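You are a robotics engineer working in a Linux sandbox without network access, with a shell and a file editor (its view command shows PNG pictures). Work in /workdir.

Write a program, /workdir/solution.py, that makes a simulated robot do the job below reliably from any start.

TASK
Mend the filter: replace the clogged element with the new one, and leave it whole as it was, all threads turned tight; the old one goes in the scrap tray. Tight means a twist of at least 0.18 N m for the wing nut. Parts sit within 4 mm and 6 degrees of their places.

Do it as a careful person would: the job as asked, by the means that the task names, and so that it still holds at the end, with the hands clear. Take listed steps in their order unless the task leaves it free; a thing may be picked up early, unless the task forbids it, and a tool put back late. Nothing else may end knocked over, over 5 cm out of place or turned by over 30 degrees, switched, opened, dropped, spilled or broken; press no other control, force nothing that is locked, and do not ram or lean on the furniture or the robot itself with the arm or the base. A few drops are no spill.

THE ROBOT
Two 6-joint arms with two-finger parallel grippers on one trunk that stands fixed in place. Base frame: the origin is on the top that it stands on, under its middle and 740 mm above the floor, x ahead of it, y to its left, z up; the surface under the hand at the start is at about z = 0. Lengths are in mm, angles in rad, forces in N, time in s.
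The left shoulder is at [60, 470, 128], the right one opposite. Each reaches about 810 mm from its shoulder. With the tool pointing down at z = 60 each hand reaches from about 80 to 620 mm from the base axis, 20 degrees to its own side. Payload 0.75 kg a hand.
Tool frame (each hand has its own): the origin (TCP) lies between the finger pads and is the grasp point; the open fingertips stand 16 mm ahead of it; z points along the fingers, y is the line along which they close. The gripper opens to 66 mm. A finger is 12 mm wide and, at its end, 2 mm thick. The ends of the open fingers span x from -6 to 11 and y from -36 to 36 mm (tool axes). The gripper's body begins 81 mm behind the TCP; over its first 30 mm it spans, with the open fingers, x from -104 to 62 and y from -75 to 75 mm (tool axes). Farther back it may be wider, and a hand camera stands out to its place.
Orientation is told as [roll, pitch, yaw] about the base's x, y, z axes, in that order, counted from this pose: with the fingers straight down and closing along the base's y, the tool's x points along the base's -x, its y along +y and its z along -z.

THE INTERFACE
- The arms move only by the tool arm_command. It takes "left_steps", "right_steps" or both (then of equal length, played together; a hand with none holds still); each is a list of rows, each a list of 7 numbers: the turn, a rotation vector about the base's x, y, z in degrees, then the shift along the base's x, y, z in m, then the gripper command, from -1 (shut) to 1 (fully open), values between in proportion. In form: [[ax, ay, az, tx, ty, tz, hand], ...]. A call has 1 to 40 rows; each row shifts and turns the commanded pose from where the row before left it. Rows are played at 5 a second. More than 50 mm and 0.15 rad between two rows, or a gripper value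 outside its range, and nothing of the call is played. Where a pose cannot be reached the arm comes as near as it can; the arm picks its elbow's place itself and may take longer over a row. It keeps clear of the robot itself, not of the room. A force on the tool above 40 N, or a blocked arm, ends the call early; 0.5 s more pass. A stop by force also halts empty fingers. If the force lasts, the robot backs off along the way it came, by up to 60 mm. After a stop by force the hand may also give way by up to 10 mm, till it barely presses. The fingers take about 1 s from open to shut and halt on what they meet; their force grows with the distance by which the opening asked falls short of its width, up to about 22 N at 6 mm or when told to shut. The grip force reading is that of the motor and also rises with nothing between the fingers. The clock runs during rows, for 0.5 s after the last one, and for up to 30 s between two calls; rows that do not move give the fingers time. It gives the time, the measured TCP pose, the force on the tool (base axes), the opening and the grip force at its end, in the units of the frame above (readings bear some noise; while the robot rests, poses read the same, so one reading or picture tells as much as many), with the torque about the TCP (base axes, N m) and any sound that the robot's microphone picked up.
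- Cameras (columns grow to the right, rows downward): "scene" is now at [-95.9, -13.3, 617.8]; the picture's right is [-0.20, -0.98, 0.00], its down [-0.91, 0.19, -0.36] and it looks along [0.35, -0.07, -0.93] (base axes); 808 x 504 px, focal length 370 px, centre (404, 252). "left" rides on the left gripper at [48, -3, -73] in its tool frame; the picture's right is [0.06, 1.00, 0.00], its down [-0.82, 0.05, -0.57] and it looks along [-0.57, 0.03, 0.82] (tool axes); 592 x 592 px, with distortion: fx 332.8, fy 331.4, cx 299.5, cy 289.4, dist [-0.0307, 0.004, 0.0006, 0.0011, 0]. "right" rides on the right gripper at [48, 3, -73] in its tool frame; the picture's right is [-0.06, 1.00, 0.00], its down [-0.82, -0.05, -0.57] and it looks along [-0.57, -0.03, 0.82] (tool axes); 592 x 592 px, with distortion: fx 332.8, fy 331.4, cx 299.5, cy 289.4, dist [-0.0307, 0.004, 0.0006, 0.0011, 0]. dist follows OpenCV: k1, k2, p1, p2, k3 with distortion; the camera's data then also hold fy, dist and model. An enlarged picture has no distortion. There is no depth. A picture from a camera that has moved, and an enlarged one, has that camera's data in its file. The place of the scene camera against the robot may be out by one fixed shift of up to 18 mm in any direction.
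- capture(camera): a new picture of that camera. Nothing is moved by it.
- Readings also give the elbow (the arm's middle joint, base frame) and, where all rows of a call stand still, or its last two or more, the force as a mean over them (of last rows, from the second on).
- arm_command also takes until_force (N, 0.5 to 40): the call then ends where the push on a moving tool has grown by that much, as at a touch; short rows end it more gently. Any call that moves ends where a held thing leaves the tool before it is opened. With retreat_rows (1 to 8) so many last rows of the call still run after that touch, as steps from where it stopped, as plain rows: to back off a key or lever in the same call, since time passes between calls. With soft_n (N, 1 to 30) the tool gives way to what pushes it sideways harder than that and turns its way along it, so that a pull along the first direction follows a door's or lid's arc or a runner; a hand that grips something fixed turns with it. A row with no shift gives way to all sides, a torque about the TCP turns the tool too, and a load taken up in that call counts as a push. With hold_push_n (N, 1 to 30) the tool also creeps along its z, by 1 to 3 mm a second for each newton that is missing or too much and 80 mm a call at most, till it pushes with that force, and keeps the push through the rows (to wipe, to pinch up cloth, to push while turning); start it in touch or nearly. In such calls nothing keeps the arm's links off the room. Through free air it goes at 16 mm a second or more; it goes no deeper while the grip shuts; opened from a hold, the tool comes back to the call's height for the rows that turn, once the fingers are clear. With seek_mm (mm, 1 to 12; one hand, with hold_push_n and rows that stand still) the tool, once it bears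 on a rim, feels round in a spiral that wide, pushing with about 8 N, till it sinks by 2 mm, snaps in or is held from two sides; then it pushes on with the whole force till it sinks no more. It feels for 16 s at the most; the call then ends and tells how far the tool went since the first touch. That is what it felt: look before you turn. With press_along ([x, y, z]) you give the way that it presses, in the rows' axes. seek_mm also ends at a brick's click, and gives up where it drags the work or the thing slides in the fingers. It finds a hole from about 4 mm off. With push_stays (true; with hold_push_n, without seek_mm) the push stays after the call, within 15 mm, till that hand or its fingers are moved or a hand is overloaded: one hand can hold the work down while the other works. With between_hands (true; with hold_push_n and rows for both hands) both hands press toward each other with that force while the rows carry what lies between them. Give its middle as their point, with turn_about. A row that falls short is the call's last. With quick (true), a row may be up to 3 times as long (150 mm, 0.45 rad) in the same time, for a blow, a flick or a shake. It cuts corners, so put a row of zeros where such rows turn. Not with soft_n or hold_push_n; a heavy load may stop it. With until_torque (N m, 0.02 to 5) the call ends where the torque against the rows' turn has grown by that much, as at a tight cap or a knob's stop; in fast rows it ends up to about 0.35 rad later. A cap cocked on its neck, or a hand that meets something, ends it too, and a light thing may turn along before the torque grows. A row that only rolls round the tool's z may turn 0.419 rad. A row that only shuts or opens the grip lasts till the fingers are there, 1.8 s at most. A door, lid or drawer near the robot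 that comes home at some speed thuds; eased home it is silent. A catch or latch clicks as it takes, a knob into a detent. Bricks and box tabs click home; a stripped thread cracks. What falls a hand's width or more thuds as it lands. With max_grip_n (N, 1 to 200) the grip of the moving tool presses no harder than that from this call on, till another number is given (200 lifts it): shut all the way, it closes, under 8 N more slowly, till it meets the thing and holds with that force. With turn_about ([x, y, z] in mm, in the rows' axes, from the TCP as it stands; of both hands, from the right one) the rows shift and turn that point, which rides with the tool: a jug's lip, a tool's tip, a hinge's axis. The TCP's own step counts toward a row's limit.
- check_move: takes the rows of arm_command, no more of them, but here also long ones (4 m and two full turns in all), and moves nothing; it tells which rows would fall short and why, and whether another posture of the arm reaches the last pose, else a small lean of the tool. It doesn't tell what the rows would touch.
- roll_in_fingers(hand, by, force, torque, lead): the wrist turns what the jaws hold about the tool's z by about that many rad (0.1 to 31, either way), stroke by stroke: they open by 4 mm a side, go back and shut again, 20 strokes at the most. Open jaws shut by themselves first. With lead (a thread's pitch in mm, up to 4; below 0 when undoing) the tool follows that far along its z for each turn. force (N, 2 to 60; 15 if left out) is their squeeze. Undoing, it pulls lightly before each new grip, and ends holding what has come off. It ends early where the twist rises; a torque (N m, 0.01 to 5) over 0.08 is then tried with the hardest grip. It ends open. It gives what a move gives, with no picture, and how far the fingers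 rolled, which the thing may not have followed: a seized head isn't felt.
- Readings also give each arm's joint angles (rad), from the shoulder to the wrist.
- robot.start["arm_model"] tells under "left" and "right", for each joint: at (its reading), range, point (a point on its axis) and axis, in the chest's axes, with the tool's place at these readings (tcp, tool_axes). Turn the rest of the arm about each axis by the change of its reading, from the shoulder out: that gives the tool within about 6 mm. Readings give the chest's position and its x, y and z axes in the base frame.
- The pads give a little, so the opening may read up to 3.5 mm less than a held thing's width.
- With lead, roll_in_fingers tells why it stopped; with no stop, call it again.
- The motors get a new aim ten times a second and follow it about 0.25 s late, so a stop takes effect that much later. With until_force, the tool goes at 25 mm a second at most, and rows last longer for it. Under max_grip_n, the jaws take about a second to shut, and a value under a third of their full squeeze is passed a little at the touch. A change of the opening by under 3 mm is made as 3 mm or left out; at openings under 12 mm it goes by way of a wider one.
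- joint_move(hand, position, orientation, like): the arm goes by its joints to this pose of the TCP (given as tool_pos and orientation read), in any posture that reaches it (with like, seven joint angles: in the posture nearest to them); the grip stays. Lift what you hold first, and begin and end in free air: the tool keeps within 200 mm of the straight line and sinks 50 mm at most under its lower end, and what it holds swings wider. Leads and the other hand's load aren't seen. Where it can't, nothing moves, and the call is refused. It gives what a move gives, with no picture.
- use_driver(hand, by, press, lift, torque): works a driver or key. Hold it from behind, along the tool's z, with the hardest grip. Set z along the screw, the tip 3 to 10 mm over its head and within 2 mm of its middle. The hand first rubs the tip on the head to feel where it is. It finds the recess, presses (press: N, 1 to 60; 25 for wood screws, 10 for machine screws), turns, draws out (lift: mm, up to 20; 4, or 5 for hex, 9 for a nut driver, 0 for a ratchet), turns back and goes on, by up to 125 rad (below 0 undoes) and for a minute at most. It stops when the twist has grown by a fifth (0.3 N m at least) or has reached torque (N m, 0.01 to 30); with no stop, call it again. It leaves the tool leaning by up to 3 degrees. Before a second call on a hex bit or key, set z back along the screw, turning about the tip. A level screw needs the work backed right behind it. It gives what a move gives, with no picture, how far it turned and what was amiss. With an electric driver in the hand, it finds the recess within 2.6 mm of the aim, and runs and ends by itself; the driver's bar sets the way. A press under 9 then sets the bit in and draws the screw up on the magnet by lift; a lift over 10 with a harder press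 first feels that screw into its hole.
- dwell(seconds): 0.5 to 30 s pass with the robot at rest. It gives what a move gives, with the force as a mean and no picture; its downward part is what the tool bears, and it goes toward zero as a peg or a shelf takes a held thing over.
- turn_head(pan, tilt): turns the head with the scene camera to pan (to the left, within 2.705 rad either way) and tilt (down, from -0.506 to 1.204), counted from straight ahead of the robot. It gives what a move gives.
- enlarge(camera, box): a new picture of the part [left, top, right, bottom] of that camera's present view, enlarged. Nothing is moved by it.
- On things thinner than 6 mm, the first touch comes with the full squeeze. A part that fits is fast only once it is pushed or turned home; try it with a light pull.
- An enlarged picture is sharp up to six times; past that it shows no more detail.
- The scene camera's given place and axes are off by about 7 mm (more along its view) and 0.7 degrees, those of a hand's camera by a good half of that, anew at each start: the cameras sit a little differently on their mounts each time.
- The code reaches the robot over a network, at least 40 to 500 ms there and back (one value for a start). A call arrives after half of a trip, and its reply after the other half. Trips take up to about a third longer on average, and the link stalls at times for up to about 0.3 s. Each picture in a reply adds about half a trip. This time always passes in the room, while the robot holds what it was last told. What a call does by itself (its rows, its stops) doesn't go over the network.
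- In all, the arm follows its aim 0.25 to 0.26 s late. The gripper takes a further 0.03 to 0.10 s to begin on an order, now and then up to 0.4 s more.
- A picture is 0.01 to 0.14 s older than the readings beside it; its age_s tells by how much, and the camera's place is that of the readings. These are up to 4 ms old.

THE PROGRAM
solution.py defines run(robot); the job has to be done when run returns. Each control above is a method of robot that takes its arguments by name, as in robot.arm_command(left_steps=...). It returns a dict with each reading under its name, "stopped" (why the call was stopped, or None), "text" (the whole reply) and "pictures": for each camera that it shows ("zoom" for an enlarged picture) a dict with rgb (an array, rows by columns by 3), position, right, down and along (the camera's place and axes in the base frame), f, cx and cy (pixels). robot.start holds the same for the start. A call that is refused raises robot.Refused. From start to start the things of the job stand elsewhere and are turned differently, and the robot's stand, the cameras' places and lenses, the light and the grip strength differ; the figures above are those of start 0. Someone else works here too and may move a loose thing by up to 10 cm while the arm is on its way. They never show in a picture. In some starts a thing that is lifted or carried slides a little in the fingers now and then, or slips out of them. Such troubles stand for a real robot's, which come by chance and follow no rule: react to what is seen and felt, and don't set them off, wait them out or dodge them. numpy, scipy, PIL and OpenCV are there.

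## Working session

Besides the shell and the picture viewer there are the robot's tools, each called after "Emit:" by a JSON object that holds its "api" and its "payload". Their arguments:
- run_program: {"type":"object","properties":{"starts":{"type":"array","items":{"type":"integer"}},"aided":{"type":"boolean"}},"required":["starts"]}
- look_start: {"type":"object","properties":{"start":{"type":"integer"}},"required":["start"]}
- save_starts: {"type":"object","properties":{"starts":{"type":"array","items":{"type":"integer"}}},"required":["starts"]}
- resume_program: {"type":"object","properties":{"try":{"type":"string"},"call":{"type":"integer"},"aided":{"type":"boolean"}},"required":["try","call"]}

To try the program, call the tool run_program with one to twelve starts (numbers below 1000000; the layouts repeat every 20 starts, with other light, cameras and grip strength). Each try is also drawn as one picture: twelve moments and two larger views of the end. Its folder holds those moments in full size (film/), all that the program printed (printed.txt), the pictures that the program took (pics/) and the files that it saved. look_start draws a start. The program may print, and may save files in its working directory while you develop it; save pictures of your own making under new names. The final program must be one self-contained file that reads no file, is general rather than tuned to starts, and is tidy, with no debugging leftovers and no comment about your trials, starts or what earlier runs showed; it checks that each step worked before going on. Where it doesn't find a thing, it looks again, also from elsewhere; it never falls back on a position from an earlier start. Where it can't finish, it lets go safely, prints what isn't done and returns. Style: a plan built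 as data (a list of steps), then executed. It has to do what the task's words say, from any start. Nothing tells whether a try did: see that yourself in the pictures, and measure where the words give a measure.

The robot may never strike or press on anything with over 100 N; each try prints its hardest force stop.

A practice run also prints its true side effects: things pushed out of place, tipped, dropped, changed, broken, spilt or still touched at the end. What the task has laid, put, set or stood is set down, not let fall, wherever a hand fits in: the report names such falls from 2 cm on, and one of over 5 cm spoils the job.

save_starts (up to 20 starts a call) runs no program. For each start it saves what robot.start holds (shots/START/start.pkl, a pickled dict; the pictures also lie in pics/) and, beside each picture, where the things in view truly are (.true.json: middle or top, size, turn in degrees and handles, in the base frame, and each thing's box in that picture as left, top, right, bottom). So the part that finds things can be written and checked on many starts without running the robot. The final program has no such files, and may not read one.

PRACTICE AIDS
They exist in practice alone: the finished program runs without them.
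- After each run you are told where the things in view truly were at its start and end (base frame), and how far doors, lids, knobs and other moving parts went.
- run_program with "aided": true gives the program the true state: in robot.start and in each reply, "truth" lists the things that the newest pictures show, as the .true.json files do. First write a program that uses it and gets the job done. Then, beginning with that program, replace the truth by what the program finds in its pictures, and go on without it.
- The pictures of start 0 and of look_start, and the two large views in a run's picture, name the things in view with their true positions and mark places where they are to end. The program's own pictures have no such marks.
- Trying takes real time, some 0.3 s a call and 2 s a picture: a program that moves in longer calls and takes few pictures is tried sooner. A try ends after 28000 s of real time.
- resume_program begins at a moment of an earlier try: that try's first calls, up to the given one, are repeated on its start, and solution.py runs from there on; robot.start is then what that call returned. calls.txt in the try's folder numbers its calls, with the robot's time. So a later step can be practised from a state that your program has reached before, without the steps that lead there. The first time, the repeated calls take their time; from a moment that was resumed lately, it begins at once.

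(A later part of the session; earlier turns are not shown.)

```bash
cd /workdir && ls && wc -l src/*.py && cat src/70_job.py src/90_main.py
```

```text
dev
mk.sh
pics
runs
shots
solution.py
src
start0
tools
   84 src/10_geom.py
  107 src/20_shapes.py
  316 src/30_vision.py
  218 src/40_arm.py
  176 src/50_hand.py
  412 src/60_bench.py
  457 src/70_job.py
   43 src/90_main.py
 1813 total


# ---------------------------------------------------------------- the job

HEAD_POSES = ((0.0, 1.0), (-0.55, 1.1), (0.55, 1.1), (-1.5, 1.05), (1.5, 1.05))
FIXTURE_YAWS = np.radians(np.arange(-90, 90, 15))
THREAD_LENGTH = 8.0
TIGHT = 0.18
FIRM = 2 * TIGHT
MOST_STROKES = 30


class Job:
    def __init__(self, robot):
        self.link = Link(robot)
        self.hands = [Hand(self.link, side) for side in ("right", "left")]
        self.bench = Bench(self.link, self.hands)

    # -------- getting about

    def cross(self, hand, goal):
        """Takes a hand up, over whatever stands between, and down to a pose."""
        hand.resting = False
        stopped = hand.through(self.bench.crossing(hand, goal))
        self.feel_grip(hand)
        if stopped and np.linalg.norm(hand.pose.p - goal.p) > 25:
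            raise Trouble("the hand met something on its way")
        hand.make_command_known()

    def rest(self, hand):
        if not hand.resting:
            pose = tool_pose(hand.shoulder * [1, 0.92, 0] + [150, 0, 350] + hand.offset, hand.inwards * np.pi / 4)
            if self.bench.filter is None:
                hand.jump(hand.posture(pose)[0])
            else:
                self.cross(hand, pose)
            hand.resting = True

    def travel(self, hand, goal):
        for other in self.hands:
            if other is not hand:
                self.rest(other)
        self.cross(hand, goal)

    def let_go(self, hand, opening=FULL_OPENING):
        """Opens the fingers and draws them back, clear of what they held."""
        hand.set_opening(opening)
        hand.held = None
        hand.go(hand.pose.shifted(hand.pose.z * -38), step=10, free=False)
        hand.make_command_known()
        if opening < FULL_OPENING:
            hand.set_opening(FULL_OPENING)

    # -------- looking

    def head_cameras(self):
        """Yields the head's camera from one head pose after another, with the hands out of its sight."""
        self.stand_clear()
        for pan, tilt in HEAD_POSES:
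            self.bench.turn_head(pan, tilt)
            yield self.bench.scene_view

    def all_cameras(self):
        """After the head's camera, yields that of each hand from above the filter, looking this way and that."""
        yield from self.head_cameras()
        centre = self.bench.filter.p
        for hand in sorted(self.hands, key=lambda hand: hand.reach_to(centre)):
            place = hand.shoulder * LEVEL + unit((centre - hand.shoulder) * LEVEL) * min(hand.reach_to(centre) - 60, 420)
            for turn in (0.0, 1.3, 2.6, -1.3, -2.6):
                self.travel(hand, tool_pose(place + UP * 290, hand.bearing(centre) + turn))
                yield hand.view

    def find_fixture(self, shape, colour, yaws, **options):
        """Searches the table for something that is no part of the job's. Returns its pose, or None."""
        rests = [[standing(np.zeros(3), yaw) for yaw in yaws]]
        pose, share = best_of((found for camera in self.head_cameras()
                               for found in self.bench.search_table(camera, shape, colour, rests, **options)), GOOD_SHARE)
        return pose if share > GOOD_SHARE else None

    def find_tray(self):
        found = self.find_fixture(TRAY, "red", FIXTURE_YAWS)
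        if found is None:
            raise Trouble("the scrap tray is not to be seen")
        self.bench.tray = standing(found.p * LEVEL, found.yaw)

    def find(self, part):
        """Searches for a part whose place is not known."""
        if part.place is None:
            pose, share = best_of((found for camera in self.all_cameras()
                                   for found in self.bench.search_part(camera, part)), SURE_SHARE)
            if share < FAIR_SHARE:
                part.misses = []
                raise Trouble(f"the {part.name} is not to be seen")
            self.bench.note(part, pose)

    def pin(self, hand, doubt, part=None):
        """Corrects a hand's pose by how its camera sees the filter's base. Returns the picture."""
        bench = self.bench
        doubt = doubt if hand.knows_filter else 45
        points = np.vstack([bench.filter(all_points(BASE)), bench.filter.p + UP * (STUD_TOP + 10)])
        view = hand.look(np.vstack([points, hand.load(hand.held.envelope)]) if hand.held else points, doubt)
        bodies = bench.with_filter(part, part.pose) if part else [(bench.filter_shape(), bench.filter)]
        found, share = locate(view, bodies + hand.bodies, 0, [bench.filter], doubt, [15, 15, 15, 4, 4, 4], UP * 70)
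        if share < FAIR_SHARE:
            hand.knows_filter = False
            raise Trouble("the filter is not seen from the hand")
        hand.correct(bench.filter @ found.inv)
        for other in self.hands:
            if not other.knows_filter:
                other.offset = hand.offset.copy()
        hand.knows_filter = True
        return view.taken_from(hand.pose @ hand.lens)

    def sight(self, hand, part, doubt):
        """Looks where a part is, which is within doubt mm of where it was."""
        bench, in_filter = self.bench, part.place == "filter"
        if in_filter:
            view = self.pin(hand, doubt, part)
            starts = [standing(part.pose.p, yaw) for yaw in part.yaws]
            found, share = locate(view, bench.with_filter(part, part.pose) + hand.bodies, 1, starts, 3,
                                  [0.7, 0.7, 4, 1, 1, 15], part.middle)
        else:
            view = hand.look(part.pose(part.envelope), doubt + 6)
            bodies, own = bench.among_others(view, part.loose_shape, part.pose)
            finds = (locate(view, bodies + hand.bodies, own, group, doubt, [15, 15, 8, 3, 3, 15], part.middle)
                     for group in [[part.pose]] + (part.rests(part.underside(part.pose)) if doubt > 10 else []))
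            found, share = best_of(((pose, bench.credit(part, view, pose, share)) for pose, share in finds), SURE_SHARE)
        if share < (0.35 if in_filter else FAIR_SHARE):
            part.misses.append(part.pose(part.middle))
            part.forget()
            raise Trouble(f"the {part.name} is not where it was")
        bench.note(part, found)
        if not in_filter:
            rise, ray = (part.grip_point(part.pose) - part.grip_point(found))[2], part.grip_point(found) - view.camera.p
            bench.note(part, found.shifted(ray / ray[2] * (rise if part.fallen else hand.trim_height(rise))))

    def feel_grip(self, hand):
        """Makes sure that the fingers still hold their part, and have not shut on air or on the stud."""
        part = hand.held
        if part and hand.opening < max(SHUT, hand.grip_width - 15):
            hand.held, part.retakes = None, 4
            part.forget()
            raise Trouble(f"the {part.name} has slipped out of the fingers")

    def check_grip(self, hand, view=None):
        self.feel_grip(hand)
        hand.see_load(view or hand.look(hand.load(hand.held.envelope), 10))

    def is_bare(self, hand, spot):
        ring = spot + lathe(*[(radius, 0) for radius in np.arange(5, hand.held.radius + 20, 6)], sides=24)
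        view = hand.look(np.vstack([ring, hand.load(hand.held.envelope)]), 8)
        self.check_grip(hand, view)
        pixels = view.project(ring)
        pixels = pixels[view.shows(pixels)]
        pixels = pixels[~covered(view, hand.bodies, 15)[tuple(pixels.astype(int).T[::-1])]]
        return len(pixels) < 10 or np.mean(shade(view.sample(pixels[None]), "green") > 0.2) > 0.9

    # -------- taking

    def approach(self, part, grip):
        """Brings the fingers down around a part, or behind it if they are to be shut."""
        if grip is None:
            self.bench.failed_grips.clear()
            part.forget()
            raise Trouble(f"the {part.name} is out of reach")
        hand, planned, point = grip.hand, part.pose, part.grip_point(part.pose)
        top = planned(all_points(part.shape))[:, 2].max() - grip.pose.p[2]
        above = (STUD_TOP - grip.pose.p[2] if part.place == "filter" else top) + (55 if hand.knows_filter else 70)
        back = grip.pose.z * LEVEL * (-1.5 if grip.pose.R[2, 0] < 0 else 0)
        self.bench.failed_grips.append(grip)
        self.travel(hand, grip.pose.shifted((UP + back) * above))
        hand.find_lens()
        stages = [(top + 26, 30, (2.0, 4.0)), (0, 10, (1.0, 1.5)), (0, 6, (1.0, 1.5))]
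        for rise, doubt, near in stages if grip.opening else stages[:2]:
            self.sight(hand, part, doubt)
            shift, alike = part.grip_point(part.pose) - point, planned.z @ part.pose.z
            turn = wrap(part.pose.yaw - planned.yaw, np.pi) if part.winged or abs(planned.z[2]) < 0.9 else 0.0
            if part.place != "filter" and (np.linalg.norm(shift) > 30 or abs(turn) > 0.5
                                           or (abs(alike) if part.two_ended else alike) < 0.85):
                raise Trouble(f"the {part.name} lies otherwise than thought")
            goal = grip.pose.turned(rot(UP * turn), point).shifted(shift + UP * rise)
            if rise == 0 and hand.opening > grip.opening + 3:
                hand.set_opening(grip.opening)
            if rise == 0 and hand.pose.p[2] > goal.p[2] + 12 and not hand.ease_to(goal, stride=9):
                raise Trouble(f"the fingers do not get down beside the {part.name}")
            hand.settle(goal, *near, step=10)
        self.bench.failed_grips.clear()
        return hand

    def pinch(self, hand, part):
        hand.set_opening(0)
        if not part.fills(hand.opening):
            raise Trouble(f"the fingers did not shut on the {part.name}")

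    def lift(self, hand, part, gripped_at, last_lean):
        rise = STUD_TOP + 12 - part.pose.p[2] if part.place == "filter" else 30
        hand.hold(part, gripped_at, last_lean)
        hand.go(gripped_at.shifted(UP * rise), step=7, free=False)
        self.check_grip(hand)

    def take(self, part, grip):
        hand = self.approach(part, grip)
        if part.fallen and part.small:
            hand.go(hand.pose.shifted(-UP * 4), step=2, free=False)
        self.pinch(hand, part)
        self.lift(hand, part, hand.pose, grip.last_lean)
        return hand

    def nudge(self, part):
        """Pushes a part out of a tight spot, and looks where it has got to."""
        start, push = self.bench.way_out(part)
        hand = self.approach(part, start)
        part.forget()
        hand.go(hand.pose.shifted(push), step=5, free=False, until_force=20)
        self.let_go(hand, 0)
        self.find(part)

    def pick_up(self, part):
        """Takes a part so that it can go to its goal; if need be, first frees it, stands it up or passes it on."""
        for _ in range(8):
            grip = self.bench.way_on(part, part.pose)
            if grip and not part.fallen:
                return self.take(part, grip)
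            grip = grip or self.bench.any_grip(part)
            if grip:
                self.set_aside(self.take(part, grip))
            else:
                self.nudge(part)
        raise Trouble(f"the {part.name} cannot be brought to its place")

    # -------- putting

    def hover_over_goal(self, hand, height):
        """Carries the held part to so many mm above its goal."""
        part = hand.held
        best = self.bench.handiest(hand, part, part.tool_poses(self.bench.goal_of(part), hand.lean))
        if best is None:
            raise Trouble(f"there is no room to put the {part.name} down")
        self.travel(hand, best[1].shifted(UP * height))

    def set_down(self, hand, spot):
        part, pose = hand.held, hand.laying(spot, hand.pose.yaw)
        hand.settle(pose.shifted(UP * 14), 4, 4, step=15)
        touched = any(hand.touch_down(pose.shifted(-UP * depth)) for depth in (14, 28, 42))
        self.feel_grip(hand)
        if not touched or hand.pose.p[2] > pose.p[2] + 12:
            raise Trouble(f"the {part.name} did not come down on its place")
        self.bench.note(part, hand.load)
        self.let_go(hand)
        if hand.lean in ALL_LEANS:
            self.sight(hand, part, 12)

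    def set_aside(self, hand):
        """Puts the held part on a bare spot of the table, if possible one from which it can go on."""
        for _ in range(4):
            landing = self.bench.landing(hand, onward=True) or self.bench.landing(hand, onward=False)
            if landing is None:
                break
            spot, pose = landing
            self.bench.bad_spots.append(spot)
            self.travel(hand, pose.shifted(UP * 80))
            if self.is_bare(hand, spot):
                self.set_down(hand, spot)
                self.bench.bad_spots.pop()
                return
        raise Trouble(f"there is no free place for the {hand.held.name}")

    def line_up(self, hand, height):
        """Holds the part upright on the stud's axis, with its foot at a height."""
        place = self.bench.filter.p + UP * height
        for _ in range(5):
            self.check_grip(hand, self.pin(hand, 12))
            load = hand.load
            if apart(load(UP * hand.held.hollow), place) < 0.6 and abs(load.p[2] - height) < 2.5 and load.tilt < 1.5:
                return
            hand.settle(hand.holding_at(place), 0.5, 2.0, step=8)

    def slide_on(self, hand):
        """Lowers the held part over the stud until it stands on its seat, or the nut on its thread."""
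        part = hand.held
        seat = self.bench.seat_of(part).p + UP * THREAD_LENGTH * part.winged

        def lowered():
            hand.ease_to(hand.holding_at(seat - UP * 4))
            self.feel_grip(hand)
            return hand.load.p[2] < seat[2] + 3

        def felt_into_place():
            hand.send([], still=3, hold_push_n=8, seek_mm=3, press_along=[0, 0, -1])
            down = lowered()
            self.check_grip(hand, self.pin(hand, 12))
            return down and hand.load.tilt < 10

        self.hover_over_goal(hand, STUD_TOP + 20 - part.seat)
        for _ in range(3):
            for height in sorted({STUD_TOP + 6, STUD_TOP + 6 - part.hollow}, reverse=True):
                self.line_up(hand, height)
            if lowered() or felt_into_place():
                return self.bench.note(part, standing(seat, hand.load.yaw))
            hand.go(hand.pose.shifted(UP * (STUD_TOP + 8 - hand.load.p[2])), step=7, free=False)
        raise Trouble(f"the {part.name} does not go down over the stud")

    # -------- turning the nut

    def reach_for_nut(self, nut):
        return self.approach(nut, self.bench.route(nut, nut.pose, None, [0]))

    def grip_hub(self, hand, nut, way):
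        """Rolls the open fingers to where a half turn that way begins, and shuts them between the wings."""
        middle = -way * hand.roll_sign * np.pi / 2
        for _ in range(3):
            self.sight(hand, nut, 6)
            square = wrap(nut.pose.yaw + np.pi / 2 - hand.pose.yaw, np.pi) * hand.roll_sign + hand.joints[5]
            by = (middle + wrap(square - middle + 0.15 * np.sign(middle), np.pi) - 0.15 * np.sign(middle)
                  - hand.joints[5]) * hand.roll_sign
            if abs(by) < 0.3:
                break
            hand.roll(by)
        hand.settle(tool_pose(nut.grip_point(nut.pose), hand.pose.yaw + by), 1.2, 1.5, step=6)
        self.pinch(hand, nut)
        hand.relax()

    def roll_back(self, hand, way):
        hand.set_opening(FULL_OPENING)
        hand.make_command_known()
        hand.roll(-way * np.pi)

    def twist_home(self, hand, friction):
        """Turns the gripped nut on in small steps until it is firm; tells whether it is."""
        for _ in range(24):
            if hand.twist - friction > FIRM or -hand.joints[5] * hand.roll_sign > ROLL_LIMIT - 0.03:
                break
            hand.turn_on(-0.05)
        return hand.twist - friction > FIRM

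    # -------- the steps of the plan

    def ready_cameras(self):
        for hand in self.hands:
            self.rest(hand)
            for _ in range(3):
                hand.find_lens()
                if hand.lens_share > SURE_SHARE:
                    break
                hand.roll(hand.inwards * 0.7)

    def survey(self):
        bench, cover = self.bench, self.bench.parts["cover"]
        self.stand_clear()
        bench.filter = bench.leaflet = None
        for part in bench.parts.values():
            part.forget()
        cover_on = placed(cover.shape, standing(UP * cover.seat))
        found = self.find_fixture(BASE + cover_on, "blue", FIXTURE_YAWS, marked=cover_on)
        if found is None:
            raise Trouble("the filter is not to be seen")
        bench.scene_shift = bench.scene_shift - UP * found.p[2]
        bench.filter = standing(found.p * LEVEL, found.yaw)
        for name in ("clogged element", "spring", "cover", "wing nut"):
            bench.note(bench.parts[name], bench.seat_of(bench.parts[name]))
        bench.overview = next(self.head_cameras())()
        bench.leaflet = self.find_fixture(LEAFLET, "paper", np.radians(np.arange(-40, 41, 10)), beyond=found.p[0])
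        self.find_tray()
        self.find(bench.parts["new element"])

    def unscrew(self, nut):
        """Turns the nut until it rises no more and follows a light pull, then puts it aside."""
        self.find(nut)
        if nut.place != "filter":
            return
        hand, heights = self.reach_for_nut(nut), []
        for _ in range(MOST_STROKES):
            self.grip_hub(hand, nut, 1)
            heights.append(nut.pose.p[2] - nut.seat)
            if len(heights) > 3 and heights[-1] > THREAD_LENGTH / 2 and heights[-1] - heights[-4] < 0.9:
                gripped_at = hand.pose
                if hand.ease_to(gripped_at.shifted(UP * 11)) and hand.pull < 11:
                    self.lift(hand, nut, gripped_at, 0)
                    return self.set_aside(hand)
                hand.relax()
            hand.roll(np.pi)
            self.roll_back(hand, 1)
        raise Trouble("the wing nut does not come free")

    def take_off(self, part):
        self.find(part)
        if part.place == "filter":
            self.set_aside(self.take(part, self.bench.any_grip(part)))

    def scrap(self, part):
        bench = self.bench
        self.find_tray()
        self.find(part)
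        part.retakes -= 1
        if part.place == "tray" and (part.retakes < 0 or not bench.any_grip(part)):
            return
        hand = self.pick_up(part)
        self.hover_over_goal(hand, 80)
        view = hand.look(bench.tray(all_points(TRAY)), 80)
        self.check_grip(hand, view)
        found, share = locate(view, [(TRAY, bench.tray)] + hand.bodies, 0, [bench.tray], 80, [20, 20, 8, 2, 2, 15], UP * 30)
        if share < 0.4:
            raise Trouble("the scrap tray is not where it was")
        bench.tray = standing(found.p * LEVEL, found.yaw)
        hand.settle(hand.holding_at(bench.tray.p + UP * 60), 4, 8)
        self.set_down(hand, bench.goal_of(part).p)
        if part.place != "tray":
            raise Trouble(f"the {part.name} is not in the scrap tray")

    def fit(self, part):
        self.find(part)
        if part.place != "filter":
            hand = self.pick_up(part)
            self.slide_on(hand)
            self.let_go(hand)
            self.sight(hand, part, 8)
        if not part.seated and not part.winged:
            self.take_off(part)
            raise Trouble(f"the {part.name} was not down on its seat")

    def tighten(self, nut):
        self.fit(nut)
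        hand, free_twists = self.reach_for_nut(nut), [0.15]
        for _ in range(MOST_STROKES):
            self.grip_hub(hand, nut, -1)
            if not hand.roll(-np.pi, rate=0.15, until_torque=TIGHT):
                free_twists.append(hand.twist)
            elif self.twist_home(hand, np.median(free_twists)) and abs(hand.opening - nut.width) < 6:
                break
            self.roll_back(hand, -1)
        else:
            raise Trouble("the wing nut does not get tight")
        self.let_go(hand)
        self.sight(hand, nut, 8)
        if not nut.seated:
            raise Trouble("the wing nut is stuck above its seat")

    def stand_clear(self):
        for hand in self.hands:
            self.rest(hand)

    # -------- when something has gone wrong

    def make_safe(self):
        """Puts what is held on the table, and opens the fingers."""
        for hand in self.hands:
            if hand.held:
                self.set_aside(hand)
            elif hand.opening < FULL_OPENING - 2:
                self.let_go(hand, hand.opening + 12)

    def let_go_where_it_is(self):
        """Lowers what is still held onto whatever is under it."""
        for hand in self.hands:
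            if hand.held:
                hand.touch_down(hand.pose.shifted(-UP * (hand.held.underside(hand.load)[2] + 10)))
                self.let_go(hand)


# ---------------------------------------------------------------- the plan

ATTEMPTS = 10
PLAN = [
    ("get the hands' cameras ready", Job.ready_cameras, []),
    ("look over the bench", Job.survey, []),
    ("unscrew the wing nut", Job.unscrew, ["wing nut"]),
    ("take the cover off", Job.take_off, ["cover"]),
    ("take the spring off", Job.take_off, ["spring"]),
    ("put the clogged element in the scrap tray", Job.scrap, ["clogged element"]),
    ("fit the new element", Job.fit, ["new element"]),
    ("put the spring back", Job.fit, ["spring"]),
    ("put the cover back", Job.fit, ["cover"]),
    ("put the wing nut on", Job.fit, ["wing nut"]),
    ("tighten the wing nut", Job.tighten, ["wing nut"]),
    ("take the hands clear", Job.stand_clear, []),
]


def carry_out(job, action, names, first=Job.make_safe):
    """Tries a step until it has worked; tells whether it has."""
    for _ in range(ATTEMPTS):
        try:
            first(job)
            action(job, *(job.bench.parts[name] for name in names))
            return True
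        except Trouble as trouble:
            print(f"  {trouble}")
    return False


def run(robot):
    job = Job(robot)
    for number, (title, action, names) in enumerate(PLAN):
        print(title)
        if not carry_out(job, action, names):
            print("Not done: " + "; ".join(title for title, _, _ in PLAN[number:]))
            if not carry_out(job, Job.stand_clear, []):
                carry_out(job, Job.stand_clear, [], first=Job.let_go_where_it_is)
            return
    print("Done: the filter is mended.")
```

```bash
cd /workdir && cat src/10_geom.py src/20_shapes.py src/40_arm.py
```

```text
import copy
from collections import namedtuple
from contextlib import suppress
from dataclasses import dataclass, field, replace
from functools import cached_property, lru_cache, partial

import cv2
import numpy as np
from scipy.ndimage import gaussian_filter1d, maximum_filter1d
from scipy.spatial import ConvexHull
from scipy.spatial.transform import Rotation

UP = np.array([0.0, 0.0, 1.0])
LEVEL = np.array([1.0, 1.0, 0.0])
FINGERS_DOWN = np.diag([-1.0, 1.0, -1.0])


# ---------------------------------------------------------------- geometry

def rot(vector):
    return Rotation.from_rotvec(vector).as_matrix()


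def rotvec(matrix):
    return Rotation.from_matrix(matrix).as_rotvec()


def unit(vector):
    return np.asarray(vector, float) / np.linalg.norm(vector)


def apart(a, b):
    """The distance between places as seen from above."""
    return np.linalg.norm(np.subtract(a, b)[..., :2], axis=-1)


def wrap(angle, period=2 * np.pi):
    return (angle + period / 2) % period - period / 2


def swing(a, b):
    """The smallest turn that lays direction a on direction b."""
    axis = np.cross(a, b)
    size = np.linalg.norm(axis)
    return rot(axis / size * np.arctan2(size, np.dot(a, b))) if size > 1e-9 else np.eye(3)


class Pose:
    """A rigid frame: axes R (as columns) and origin p."""

    def __init__(self, R=np.eye(3), p=(0, 0, 0)):
        self.R, self.p = np.array(R, float), np.array(p, float)

    def __matmul__(self, other):
        return Pose(self.R @ other.R, self.R @ other.p + self.p)

    def __call__(self, points):
        return np.asarray(points, float) @ self.R.T + self.p

    @property
    def inv(self):
        return Pose(self.R.T, -self.R.T @ self.p)

    @property
    def z(self):
        return self.R[:, 2]

    @property
    def tilt(self):
        return np.degrees(np.arccos(np.clip(self.R[2, 2], -1, 1)))

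    @property
    def yaw(self):
        return np.arctan2(-self.R[0, 1], self.R[1, 1])

    def shifted(self, shift):
        return Pose(self.R, self.p + shift)

    def turned(self, turn, about):
        return Pose(turn @ self.R, turn @ (self.p - about) + about)


def standing(place, yaw=0.0):
    return Pose(rot(UP * yaw), place)


# ---------------------------------------------------------------- shapes (mm; each stands on its own origin)

@dataclass(eq=False)
class Solid:
    """The convex hull of some points, in one colour.

    weight tells how far its outline is trusted; a round face with facing 1 or -1 shows only from above or below.
    """
    points: np.ndarray
    colour: str = ""
    weight: float = 1.0
    facing: int = 0

    @cached_property
    def planes(self):
        return np.unique(ConvexHull(self.points, qhull_options="QJ").equations.round(3), axis=0)

    def distance(self, points):
        """How far points are outside of it, at the least."""
        return (points @ self.planes[:, :3].T + self.planes[:, 3]).max(axis=-1)


def room_among(solids, points):
    return np.min([solid.distance(points) for solid in solids], axis=0)


def lathe(*profile, sides=48, at=(0, 0)):
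    angles = np.arange(sides) * 2 * np.pi / sides
    return np.array([[at[0] + r * np.cos(a), at[1] + r * np.sin(a), z] for r, z in profile for a in angles])


def block(xs, ys, zs):
    return np.array([[x, y, z] for x in xs for y in ys for z in zs], float)


def base_shape():
    solids = [Solid(block((-54.4, 54.4), (-74, 74), (0, PLATE_TOP)), "dark")]
    solids += [Solid(lathe((5.3, 10.5), sides=6, at=(x, y)), "light", 2) for x in (-43.4, 43.4) for y in (-63, 63)]
    for side in (-1, 1):
        port = Pose([[1, 0, 0], [0, 0, side], [0, -side, 0]], (0, 0, 53.7))
        solids += [Solid(port(lathe((4.8, 63), (4.8, 81.8), sides=24)), "yellow", 2),
                   Solid(port(lathe((8.5, 56), (8.5, 63), sides=6)), "yellow", 0),
                   Solid(block((-13.2, 13.2), (38 * side, 54.3 * side), (6, 65.9)), "light", 0.3)]
    return solids + [Solid(lathe((40.5, 30), (40.5, 75)), "light", 0), Solid(lathe((38, 77)), "dark"),
                     Solid(lathe((BOWL_RADIUS, 77), (BOWL_RADIUS, BOWL_RIM)), "light")]


def stud_shape(foot):
    return [Solid(lathe((5, foot), (4.5, STUD_TOP), sides=16), "stud", 0)] if foot < STUD_TOP else []


def bores(radius, height, colour="bore"):
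    return [Solid(lathe((radius, z), sides=24), colour, facing=facing) for z, facing in ((0, -1), (height, 1))]


def nut_shape():
    wing = ((6, 2), (6, 12), (13.5, 23.5), (20, 23.5), (21.8, 20.4), (19.1, 8.5))
    wings = [Solid(np.array([[x, side * y, z] for x in (-2.1, 2.1) for y, z in wing]), "brass") for side in (-1, 1)]
    return wings + [Solid(lathe((9, 0), (9, 12.2)), "brass")] + bores(4.3, 12.2)


def cover_shape():
    return [Solid(lathe((39, 0), (39, 45.8), (17, 52)), "paint"), Solid(lathe((16.5, 52), (16.5, 67)), "paint"),
            Solid(lathe((5.6, 68), sides=24), "black", 2, facing=1), Solid(lathe((33.5, 0)), "bore", 0.5, facing=-1)]


def spring_shape(coil_weight=0):
    lower, upper = lathe((14, 0), (14, 1.2)), lathe((14, 14.8), (14, 16))
    return [Solid(lower, "steel"), Solid(upper, "steel"), Solid(lathe((12.2, 1.5), (12.2, 14.5)), "coil", coil_weight),
            Solid(lower, "steel", facing=-1), Solid(upper, "steel", facing=1)] + bores(6.2, 16)


def element_shape(wall, cap, bore):
    return [Solid(lathe((27.5, 0), (27.5, 66)), wall), Solid(lathe((27.5, 0), (27.5, 1)), cap, facing=-1),
            Solid(lathe((27.5, 65), (27.5, 66)), cap, facing=1)] + bores(6.8, 66, bore)


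def finger_shape(opening):
    """The two fingers, in the tool's frame."""
    return [Solid(np.vstack([block((-2.5, 7.5), side * (opening / 2 + np.array([0, 2])), [16]),
                             block((-25.5, 15), side * (opening / 2 + np.array([8.4, 23])), [-25])]), "black")
            for side in (-1, 1)]


def placed(solids, pose, weight=1.0):
    return [replace(solid, points=pose(solid.points), weight=solid.weight * weight) for solid in solids]


def all_points(solids):
    return np.vstack([solid.points for solid in solids])


STUD_TOP, BOWL_RIM, BOWL_RADIUS, PLATE_TOP, TRAY_FLOOR = 158.0, 82.5, 32.5, 6.6, 4.0
BASE = base_shape()
TRAY = [Solid(np.vstack([block((-66, 66), (-71, 71), [0]), block((-70, 70), (-75, 75), [30])]), "red")]
TRAY_WALLS = [block(xs, ys, (0, 30)) for side in (-1, 1)
              for xs, ys in (((63 * side, 70 * side), (-75, 75)), ((-70, 70), (68 * side, 75 * side)))]
FILTER_ENVELOPES = [BASE[0].points, block((-14, 14), (-82, 82), (0, 66)), lathe((41, 0), (41, 77), sides=12),
                    lathe((15, 0), (15, STUD_TOP), sides=8)]
LEAFLET = [Solid(np.vstack([block((-96, -94), (-210, 210), [0]), block((54, 56), (-210, 210), [259])]), "paper")]
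LEAFLET_FRAME = np.vstack([LEAFLET[0].points, block([96], (-210, 210), [0])])
BEHIND_LEAFLET = Solid(np.vstack([LEAFLET[0].points, block([700], (-210, 210), (0, 259))]))
MAST = np.vstack([lathe((30, 0), sides=8), lathe((30, 570), sides=8, at=(-120, 0))])
MAST_FOOT = [Solid(lathe((62, 0), (62, 15), sides=16), "light")]
ARM_FOOT = lathe((80, 0), (60, 190), sides=12)


# ---------------------------------------------------------------- arms

JOINTS = [0, 1, 3, 4, 5, 6]
DEAD_BAND = np.array([5.3, 13.0, 8.0, 1.0, 1.0, 6.0]) / 1000
SAG = np.array([0.0, -17.0, -10.0, 0.0, -1.0, 0.0]) / 1000
FULL_OPENING = 66.0
ROLL_LIMIT = 2.95
LEAST_BEND = 0.42


class Trouble(Exception):
    """Something did not work, and may be tried again."""


class Link:
    """The robot, with the newest of all its readings."""

    def __init__(self, robot):
        self.robot, self.state = robot, dict(robot.start)

    def call(self, control, **arguments):
        try:
            reply = getattr(self.robot, control)(**arguments)
        except self.robot.Refused as refusal:
            raise Trouble(f"{control} was refused: {refusal}") from refusal
        self.state.update(reply)
        return reply

    def picture(self, camera, box=None):
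        if box is None:
            return self.call("capture", camera=camera)["pictures"][camera]
        return self.call("enlarge", camera=camera, box=box)["pictures"]["zoom"]


class Arm:
    """One arm. Its joints sag and trail their command by a dead band, which every move makes up for."""

    def __init__(self, link, side):
        self.link, self.side = link, side
        model, chest = link.state["arm_model"][side], np.array(link.state["chest position"])
        self.zero = np.array(model["at"])[JOINTS]
        self.limits = np.array(model["range"])[JOINTS]
        self.limits[2, 0] = 0.15
        self.pivots = np.array(model["point"])[JOINTS] + chest
        self.axes = np.array([unit(axis) for axis in np.array(model["axis"])[JOINTS]])
        self.tool_zero = Pose(rot(rotvec(np.array(model["tool_axes"]).T)), np.array(model["tcp"]) + chest)
        self.shoulder = self.pivots[1]
        self.inwards = -np.sign(self.shoulder[1])
        self.roll_sign = np.sign(self.axes[5] @ -self.tool_zero.z)
        self.sag = SAG.copy()
        self.command, self.command_known = self.joints + self.sag, False
        self.grip = 1.0

    def reading(self, name):
        return np.array(self.link.state[f"{self.side}_{name}"], float)

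    @property
    def read_pose(self):
        turn = Rotation.from_euler("xyz", self.reading("orientation")).as_matrix()
        return Pose(turn @ FINGERS_DOWN, self.reading("tool_pos"))

    @property
    def opening(self):
        return float(self.reading("opening"))

    @property
    def twist(self):
        """The torque against a clockwise turn, with the wrist's own friction in it."""
        return float(self.reading("moment")[2])

    @property
    def pull(self):
        """The force with which the tool is held down, with the joints' friction in it."""
        return -float(self.reading("contact_force")[2])

    @property
    def joints(self):
        return self.inverse(self.read_pose, self.reading("joint angles")[JOINTS])[0]

    def bearing(self, place):
        return np.arctan2(place[1] - self.shoulder[1], place[0] - self.shoulder[0])

    def reach_to(self, place):
        return apart(place, self.shoulder)

    def forward(self, joints):
        """The tool's pose and its Jacobian."""
        chain, axes, pivots = Pose(), [], []
        for axis, pivot, turn in zip(self.axes, self.pivots, rot(self.axes * (joints - self.zero)[:, None])):
            axes.append(chain.R @ axis)
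            pivots.append(chain(pivot))
            chain = chain @ Pose(turn, pivot - turn @ pivot)
        tool = chain @ self.tool_zero
        return tool, np.vstack([np.cross(axes, tool.p - np.array(pivots)).T, np.array(axes).T])

    def inverse(self, pose, joints):
        """Joint angles near the given ones for a pose, and whether they reach it; the place goes before the turn."""
        joints, scale = np.array(joints, float), np.repeat([1.0, 60.0], 3)
        low, high = self.limits.T
        for _ in range(25):
            tool, jacobian = self.forward(joints)
            miss = np.r_[pose.p - tool.p, rotvec(pose.R @ tool.R.T)] * scale
            if np.abs(miss).max() < 0.01:
                return joints, True
            jacobian = jacobian * scale[:, None]
            for _ in range(2):
                step = np.linalg.solve(jacobian.T @ jacobian + 4 * np.eye(6), jacobian.T @ miss)
                jacobian = jacobian * ~((joints <= low) & (step < 0) | (joints >= high) & (step > 0))
            joints = np.clip(joints + step / max(1, np.abs(step).max() / 0.4), low, high)
        return joints, False

    def joints_for(self, pose, joints):
        """Joint angles near the given ones that bring the TCP to a pose's place, turned as nearly as can be."""
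        joints = self.inverse(pose, joints)[0]
        if np.linalg.norm(self.forward(joints)[0].p - pose.p) > 8:
            raise Trouble("the arm does not reach so far")
        return joints

    def posture(self, pose):
        """Joint angles with the elbow up for a pose, and whether they reach it with elbow and wrist bent."""
        seed = np.array([self.bearing(pose.p) * np.sign(self.axes[0][2]), 0.2, 1.2, 0.0, 1.7, 0.0])
        tool = self.forward(seed)[0]
        twist = Pose(tool.R.T @ swing(pose.z, tool.z) @ pose.R).yaw
        seed[5] = np.clip(-twist * self.roll_sign, -ROLL_LIMIT, ROLL_LIMIT)
        joints, reached = self.inverse(pose, seed)
        room = np.minimum(joints - self.limits[:, 0], self.limits[:, 1] - joints).min()
        return joints, reached and room > 0.06 and min(joints[2], joints[4]) > LEAST_BEND

    def send(self, commands, still=1, **options):
        """Plays one row for each joint command, and tells whether the call was stopped."""
        commands = [self.command] + list(commands)
        commands += commands[-1:] * still
        aims = [self.forward(command)[0] for command in commands]
        rows = [[float(x) for x in (*np.degrees(rotvec(b.R @ a.R.T)), *((b.p - a.p) / 1000), self.grip)]
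                for a, b in zip(aims, aims[1:])]
        for first in range(0, len(rows), 40):
            reply = self.link.call("arm_command", **{self.side + "_steps": rows[first:first + 40]}, **options)
            self.command = commands[:first + 41][-1]
            if reply["stopped"] or "out of reach" in reply["text"] or "hold_push_n" in options:
                self.command, self.command_known = self.joints + self.sag / 2, False
                if "on the row's line" in (reply["stopped"] or ""):
                    here = self.forward(self.command)[0].p
                    self.command = commands[np.argmin([np.linalg.norm(aim.p - here) for aim in aims])]
                return True
        return False

    def follow(self, path, free=True, **options):
        """Takes the joints along a path; in free air it learns how far they sag."""
        last, command, commands = self.joints, self.command, []
        way, run = np.zeros(6), np.zeros(6)
        for joints in path:
            step = np.where(np.abs(joints - last) > 0.0008, joints - last, 0.0)
            run = np.where(step * way < 0, 0.0, run) + np.abs(step)
            way = np.where(step != 0, np.sign(step), way)
            command = np.where(step != 0, joints + self.sag + DEAD_BAND * way, command)
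            last = last + step
            commands.append(command)
        stopped = self.send(self.in_short_rows(commands), **options)
        if free and not stopped:
            shortfall = np.clip(last - self.joints, -0.01, 0.01)
            self.sag = np.clip(self.sag + 0.5 * shortfall * (run > 0.002), SAG - 0.025, SAG + 0.025)
        return stopped

    def in_short_rows(self, commands):
        rows, last = [], self.command
        for command in commands:
            a, b = self.forward(last)[0], self.forward(command)[0]
            count = int(max(np.linalg.norm(b.p - a.p) / 45, np.linalg.norm(rotvec(b.R @ a.R.T)) / 0.14)) + 1
            rows += [last + (command - last) * (k + 1) / count for k in range(count)]
            last = command
        return rows

    def through(self, postures, step=30.0, **options):
        """Moves the TCP along straight lines from posture to posture."""
        path, start = [], self.joints
        for end in postures:
            a, b = self.forward(start)[0], self.forward(end)[0]
            turn = max(np.linalg.norm(rotvec(b.R @ a.R.T)), abs(end[5] - start[5]) / 2)
            count = int(np.ceil(max(np.linalg.norm(b.p - a.p) / step, turn / 0.12, 1)))
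            for share in np.arange(1, count + 1) / count:
                blend = start + share * (end - start)
                path.append(self.joints_for(Pose(self.forward(blend)[0].R, a.p + share * (b.p - a.p)), blend))
            start = end
        return self.follow(path, **options)

    def jump(self, joints):
        """Goes by the joints to a posture in free air, after which the command is known exactly."""
        aim = self.forward(joints + self.sag)[0]
        angles = Rotation.from_matrix(aim.R @ FINGERS_DOWN).as_euler("xyz")
        reply = self.link.call("joint_move", hand=self.side, position=aim.p.tolist(), orientation=angles.tolist(),
                               like=np.insert(joints, 2, 0.0).tolist())
        self.command_known = not reply["stopped"]
        self.command = (joints if self.command_known else self.joints) + self.sag

    def make_command_known(self):
        if not self.command_known:
            self.jump(self.joints)

    def relax(self):
        """Leaves each joint where it is, with its command in the middle of its dead band."""
        self.send([self.joints + self.sag], still=0)

    def roll(self, by, rate=0.4, **options):
        """Turns the last joint alone; by > 0 is counter-clockwise seen from above."""
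        by, start, goal = by * self.roll_sign, self.command, self.command.copy()
        goal[5] = np.clip(self.joints[5] + by + DEAD_BAND[5] * np.sign(by), -ROLL_LIMIT - 0.05, ROLL_LIMIT + 0.05)
        count = int(abs(goal[5] - start[5]) / rate) + 1
        return self.send([start + (goal - start) * (k + 1) / count for k in range(count)], **options)

    def turn_on(self, by):
        """Takes the last joint's command a little farther, whatever holds the joint back."""
        return self.send([self.command + np.eye(6)[5] * by * self.roll_sign], still=3)

    def set_opening(self, opening, **options):
        self.grip = 2 * min(opening, FULL_OPENING) / FULL_OPENING - 1
        self.send([], still=2, **options)
```

```bash
cd /workdir && cat src/50_hand.py
```

```text
@lru_cache
def hand_points(opening):
    """Points on the gripper, what is mounted on it and the wrist, in the tool's frame."""
    fingers = [block(np.linspace(*xs, 3), (-opening / 2 - y, opening / 2 + y), [z]) for xs, y, z in (
        ((-6, 11), 3, 16), ((-16, 13), 13, -5), ((-26, 15), 23, -25), ((-35, 25), 33, -55))]
    rail = block((-35, 0, 30), np.linspace(-75, 75, 10), (-81, -111))
    bracket = [block([x], (-23, 0, 23), [z]) for x, z in ((-52, -90), (-70, -81), (-88, -93), (-106, -105), (-100, -135))]
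    camera = block((44, 62), (-12, 12), (-66, -90))
    return np.vstack(fingers + bracket + [rail, camera, lathe((40, -150), (55, -200), (55, -240), sides=10)])


FINGERTIPS = hand_points(FULL_OPENING)[:6]
TIP_ROOM = 3.0
HEIGHT_DOUBT = 5.0
MOST_PIXELS_A_MM = 5.0


def tool_pose(place, yaw, lean=0.0):
    """Fingers down with the camera looking towards yaw; a lean swings the fingertips that way too."""
    return Pose(rot(UP * yaw) @ rot([0, -np.radians(lean), 0]) @ FINGERS_DOWN, place)


class Hand(Arm):
    """An arm with its camera, and what the pictures have told about the errors of its readings."""

    def __init__(self, link, side):
        super().__init__(link, side)
        self.wide = View(link.state["pictures"][side])
        self.lens, self.lens_share = self.read_pose.inv @ self.wide.camera, 0.0
        self.gains = self.wide.gains
        self.skew, self.offset, self.trim = np.eye(3), np.zeros(3), 0.0
        self.held, self.gripped, self.in_hand, self.lean, self.grip_width = None, None, None, 0, 0.0
        self.knows_filter = self.resting = False

    # -------- where it is

    def skew_at(self, place):
        heading = rot(UP * self.bearing(place))
        return heading @ self.skew @ heading.T

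    @property
    def pose(self):
        read = self.read_pose
        return Pose(self.skew_at(read.p) @ read.R, read.p + self.offset)

    def as_read(self, pose):
        return Pose(self.skew_at(pose.p - self.offset).T @ pose.R, pose.p - self.offset)

    def correct(self, move):
        """Takes note that the tool truly is at move @ pose."""
        true, read = move @ self.pose, self.read_pose
        heading = rot(UP * self.bearing(read.p))
        self.skew, self.offset, self.trim = heading.T @ true.R @ read.R.T @ heading, true.p - read.p, 0.0

    def trim_height(self, by):
        """Takes note that the tool is higher than thought, as far as that can be. Returns what is left over."""
        taken = np.clip(self.trim + by, -HEIGHT_DOUBT, HEIGHT_DOUBT) - self.trim
        self.offset, self.trim = self.offset + UP * taken, self.trim + taken
        return by - taken

    # -------- what it holds

    @property
    def load(self):
        """The pose of the held part."""
        return self.pose @ self.in_hand

    def outline(self, pose, loaded=True, opening=FULL_OPENING):
        """Points on the hand, on the forearm and on what is held, with the tool at a pose."""
        wrist = pose([0, 0, -200])
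        forearm = wrist - UP * 45 + np.outer((50, 100), unit((self.shoulder - wrist) * LEVEL))
        load = [pose(self.in_hand(self.held.envelope))] if self.held and loaded else []
        return np.vstack([pose(hand_points(opening)), forearm] + load)

    def hold(self, part, gripped_at, lean):
        """Takes note of a part, which fingers shut across its axis set square, and of the lean to put it down with."""
        grip = gripped_at.inv @ part.pose
        if abs(grip.z[1]) < 0.5:
            grip = Pose(swing(grip.z, grip.z * [1, 0, 1]) @ grip.R, grip.p * [1, part.capsized, 1])
        self.gripped = self.in_hand = grip
        self.held, self.lean, self.grip_width = part, lean, self.opening
        part.place, part.retakes, part.misses = "hand", 0, []

    def see_load(self, view):
        """Sees how far the held part has slid between the pads, and whether it has clearly tipped."""
        view, middle = view.taken_from(self.lens), self.held.middle
        bodies = [(self.held.shape, self.in_hand), (finger_shape(self.opening), Pose())]
        slid, share = locate(view, bodies, 0, [self.in_hand], 8, [3, 1, 3, 0.5, 0.5, 3], middle)
        if share < 0.85:
            starts = [self.gripped.turned(rot([0, tip, 0]), np.zeros(3)) for tip in (0, -0.2, 0.2)]
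            tipped, tipped_share = locate(view, bodies, 0, starts, 8, [3, 1, 3, 1, 3, 3], middle)
            change = np.linalg.norm(tipped(self.held.envelope) - slid(self.held.envelope), axis=1).max()
            if tipped_share > share + 0.12 and change > 6:
                slid, share = tipped, tipped_share
        if share > GOOD_SHARE:
            self.in_hand = slid.shifted([self.held.nearer, 0, 0])

    def holding_at(self, place):
        """The pose of the tool that has the held part upright with its foot at a place."""
        load = self.load
        return self.pose.turned(swing(load.z, UP), load.p).shifted(place - load.p)

    def laying(self, place, yaw):
        """The pose of the tool that has the held part on a place, or as near as the fingertips allow."""
        pose = tool_pose(np.zeros(3), yaw, self.lean)
        pose = pose.shifted(place - self.held.underside(pose @ self.in_hand))
        return pose.shifted(UP * max(0.0, place[2] + TIP_ROOM - pose(FINGERTIPS)[:, 2].min()))

    # -------- short moves

    def go(self, goal, **options):
        """Moves straight to a pose nearby."""
        return self.through([self.joints_for(self.as_read(goal), self.joints)], **options)

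    def settle(self, goal, across=0.8, along=2.0, tries=4, **options):
        """Moves to a pose nearby until it is there within so many mm across and along the vertical."""
        sag = self.sag
        for attempt in range(tries):
            miss = self.pose.p - goal.p
            turn = np.linalg.norm(rotvec(self.pose.R @ goal.R.T))
            if np.hypot(*miss[:2]) < across and abs(miss[2]) < along and turn < 0.025:
                break
            if self.go(goal, **options) or attempt > 0 and np.linalg.norm(self.pose.p - goal.p) > 10:
                self.sag = sag
                raise Trouble("the hand met something on its way")

    def touch_down(self, goal):
        """Goes down to a pose, but not beyond a touch; tells whether it touched something."""
        for _ in range(6):
            before = self.pose.p[2]
            if not self.go(goal, step=2.5, free=False, until_force=6):
                return self.pose.p[2] > goal.p[2] + 4
            if before - self.pose.p[2] < 0.8:
                return True
        return True

    def ease_to(self, goal, stride=6.0):
        """Goes up or down to a pose in short strides while the soft arm follows; tells whether it did to the end."""
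        rise = goal.p[2] - self.pose.p[2]
        for left in np.linspace(rise, 0, int(abs(rise) / stride) + 2)[1:]:
            aim, before = goal.shifted(-UP * left), self.pose.p[2]
            stopped = self.go(aim, step=stride / 2, free=False)
            lag, gain = (aim.p[2] - self.pose.p[2]) * np.sign(rise), (self.pose.p[2] - before) * np.sign(rise)
            if stopped or lag > max(stride - 1, 2 * gain):
                return False
        return True

    # -------- its camera

    def view(self, box=None):
        view = View(self.link.picture(self.side, box), self.gains)
        view.camera, self.gains = self.pose @ self.lens, view.gains
        return view

    def look(self, points, margin, most_pixels_a_mm=MOST_PIXELS_A_MM):
        """An enlarged picture of some points and so many mm around them."""
        wide = self.wide.taken_from(self.pose @ self.lens)
        scale = wide.f / max(wide.camera.inv(points)[:, 2].mean(), 60)
        return self.view(box_around(wide, points, margin * scale + 12, max(0.42, scale / most_pixels_a_mm)))

    @property
    def bodies(self):
        """What rides in front of the camera: the held part, then the fingers."""
        load = [(self.held.shape, self.load)] if self.held else []
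        return load + [(finger_shape(self.opening), self.pose)]

    def find_lens(self):
        """Finds where the camera sits from how it sees the open fingers, until it has had a clear view of them."""
        if self.lens_share > 0.8:
            return
        view = self.look(self.pose(block((-20, 12), (-42, 42), (16, -5))), 6, np.inf)
        fingers, share = locate(view, self.bodies, 0, [self.pose], 12, [5, 5, 5, 0.4, 0.4, 0.4], np.array([0, 0, 16.0]))
        if share > max(self.lens_share, 0.4):
            self.lens, self.lens_share = fingers.inv @ view.camera, share
```

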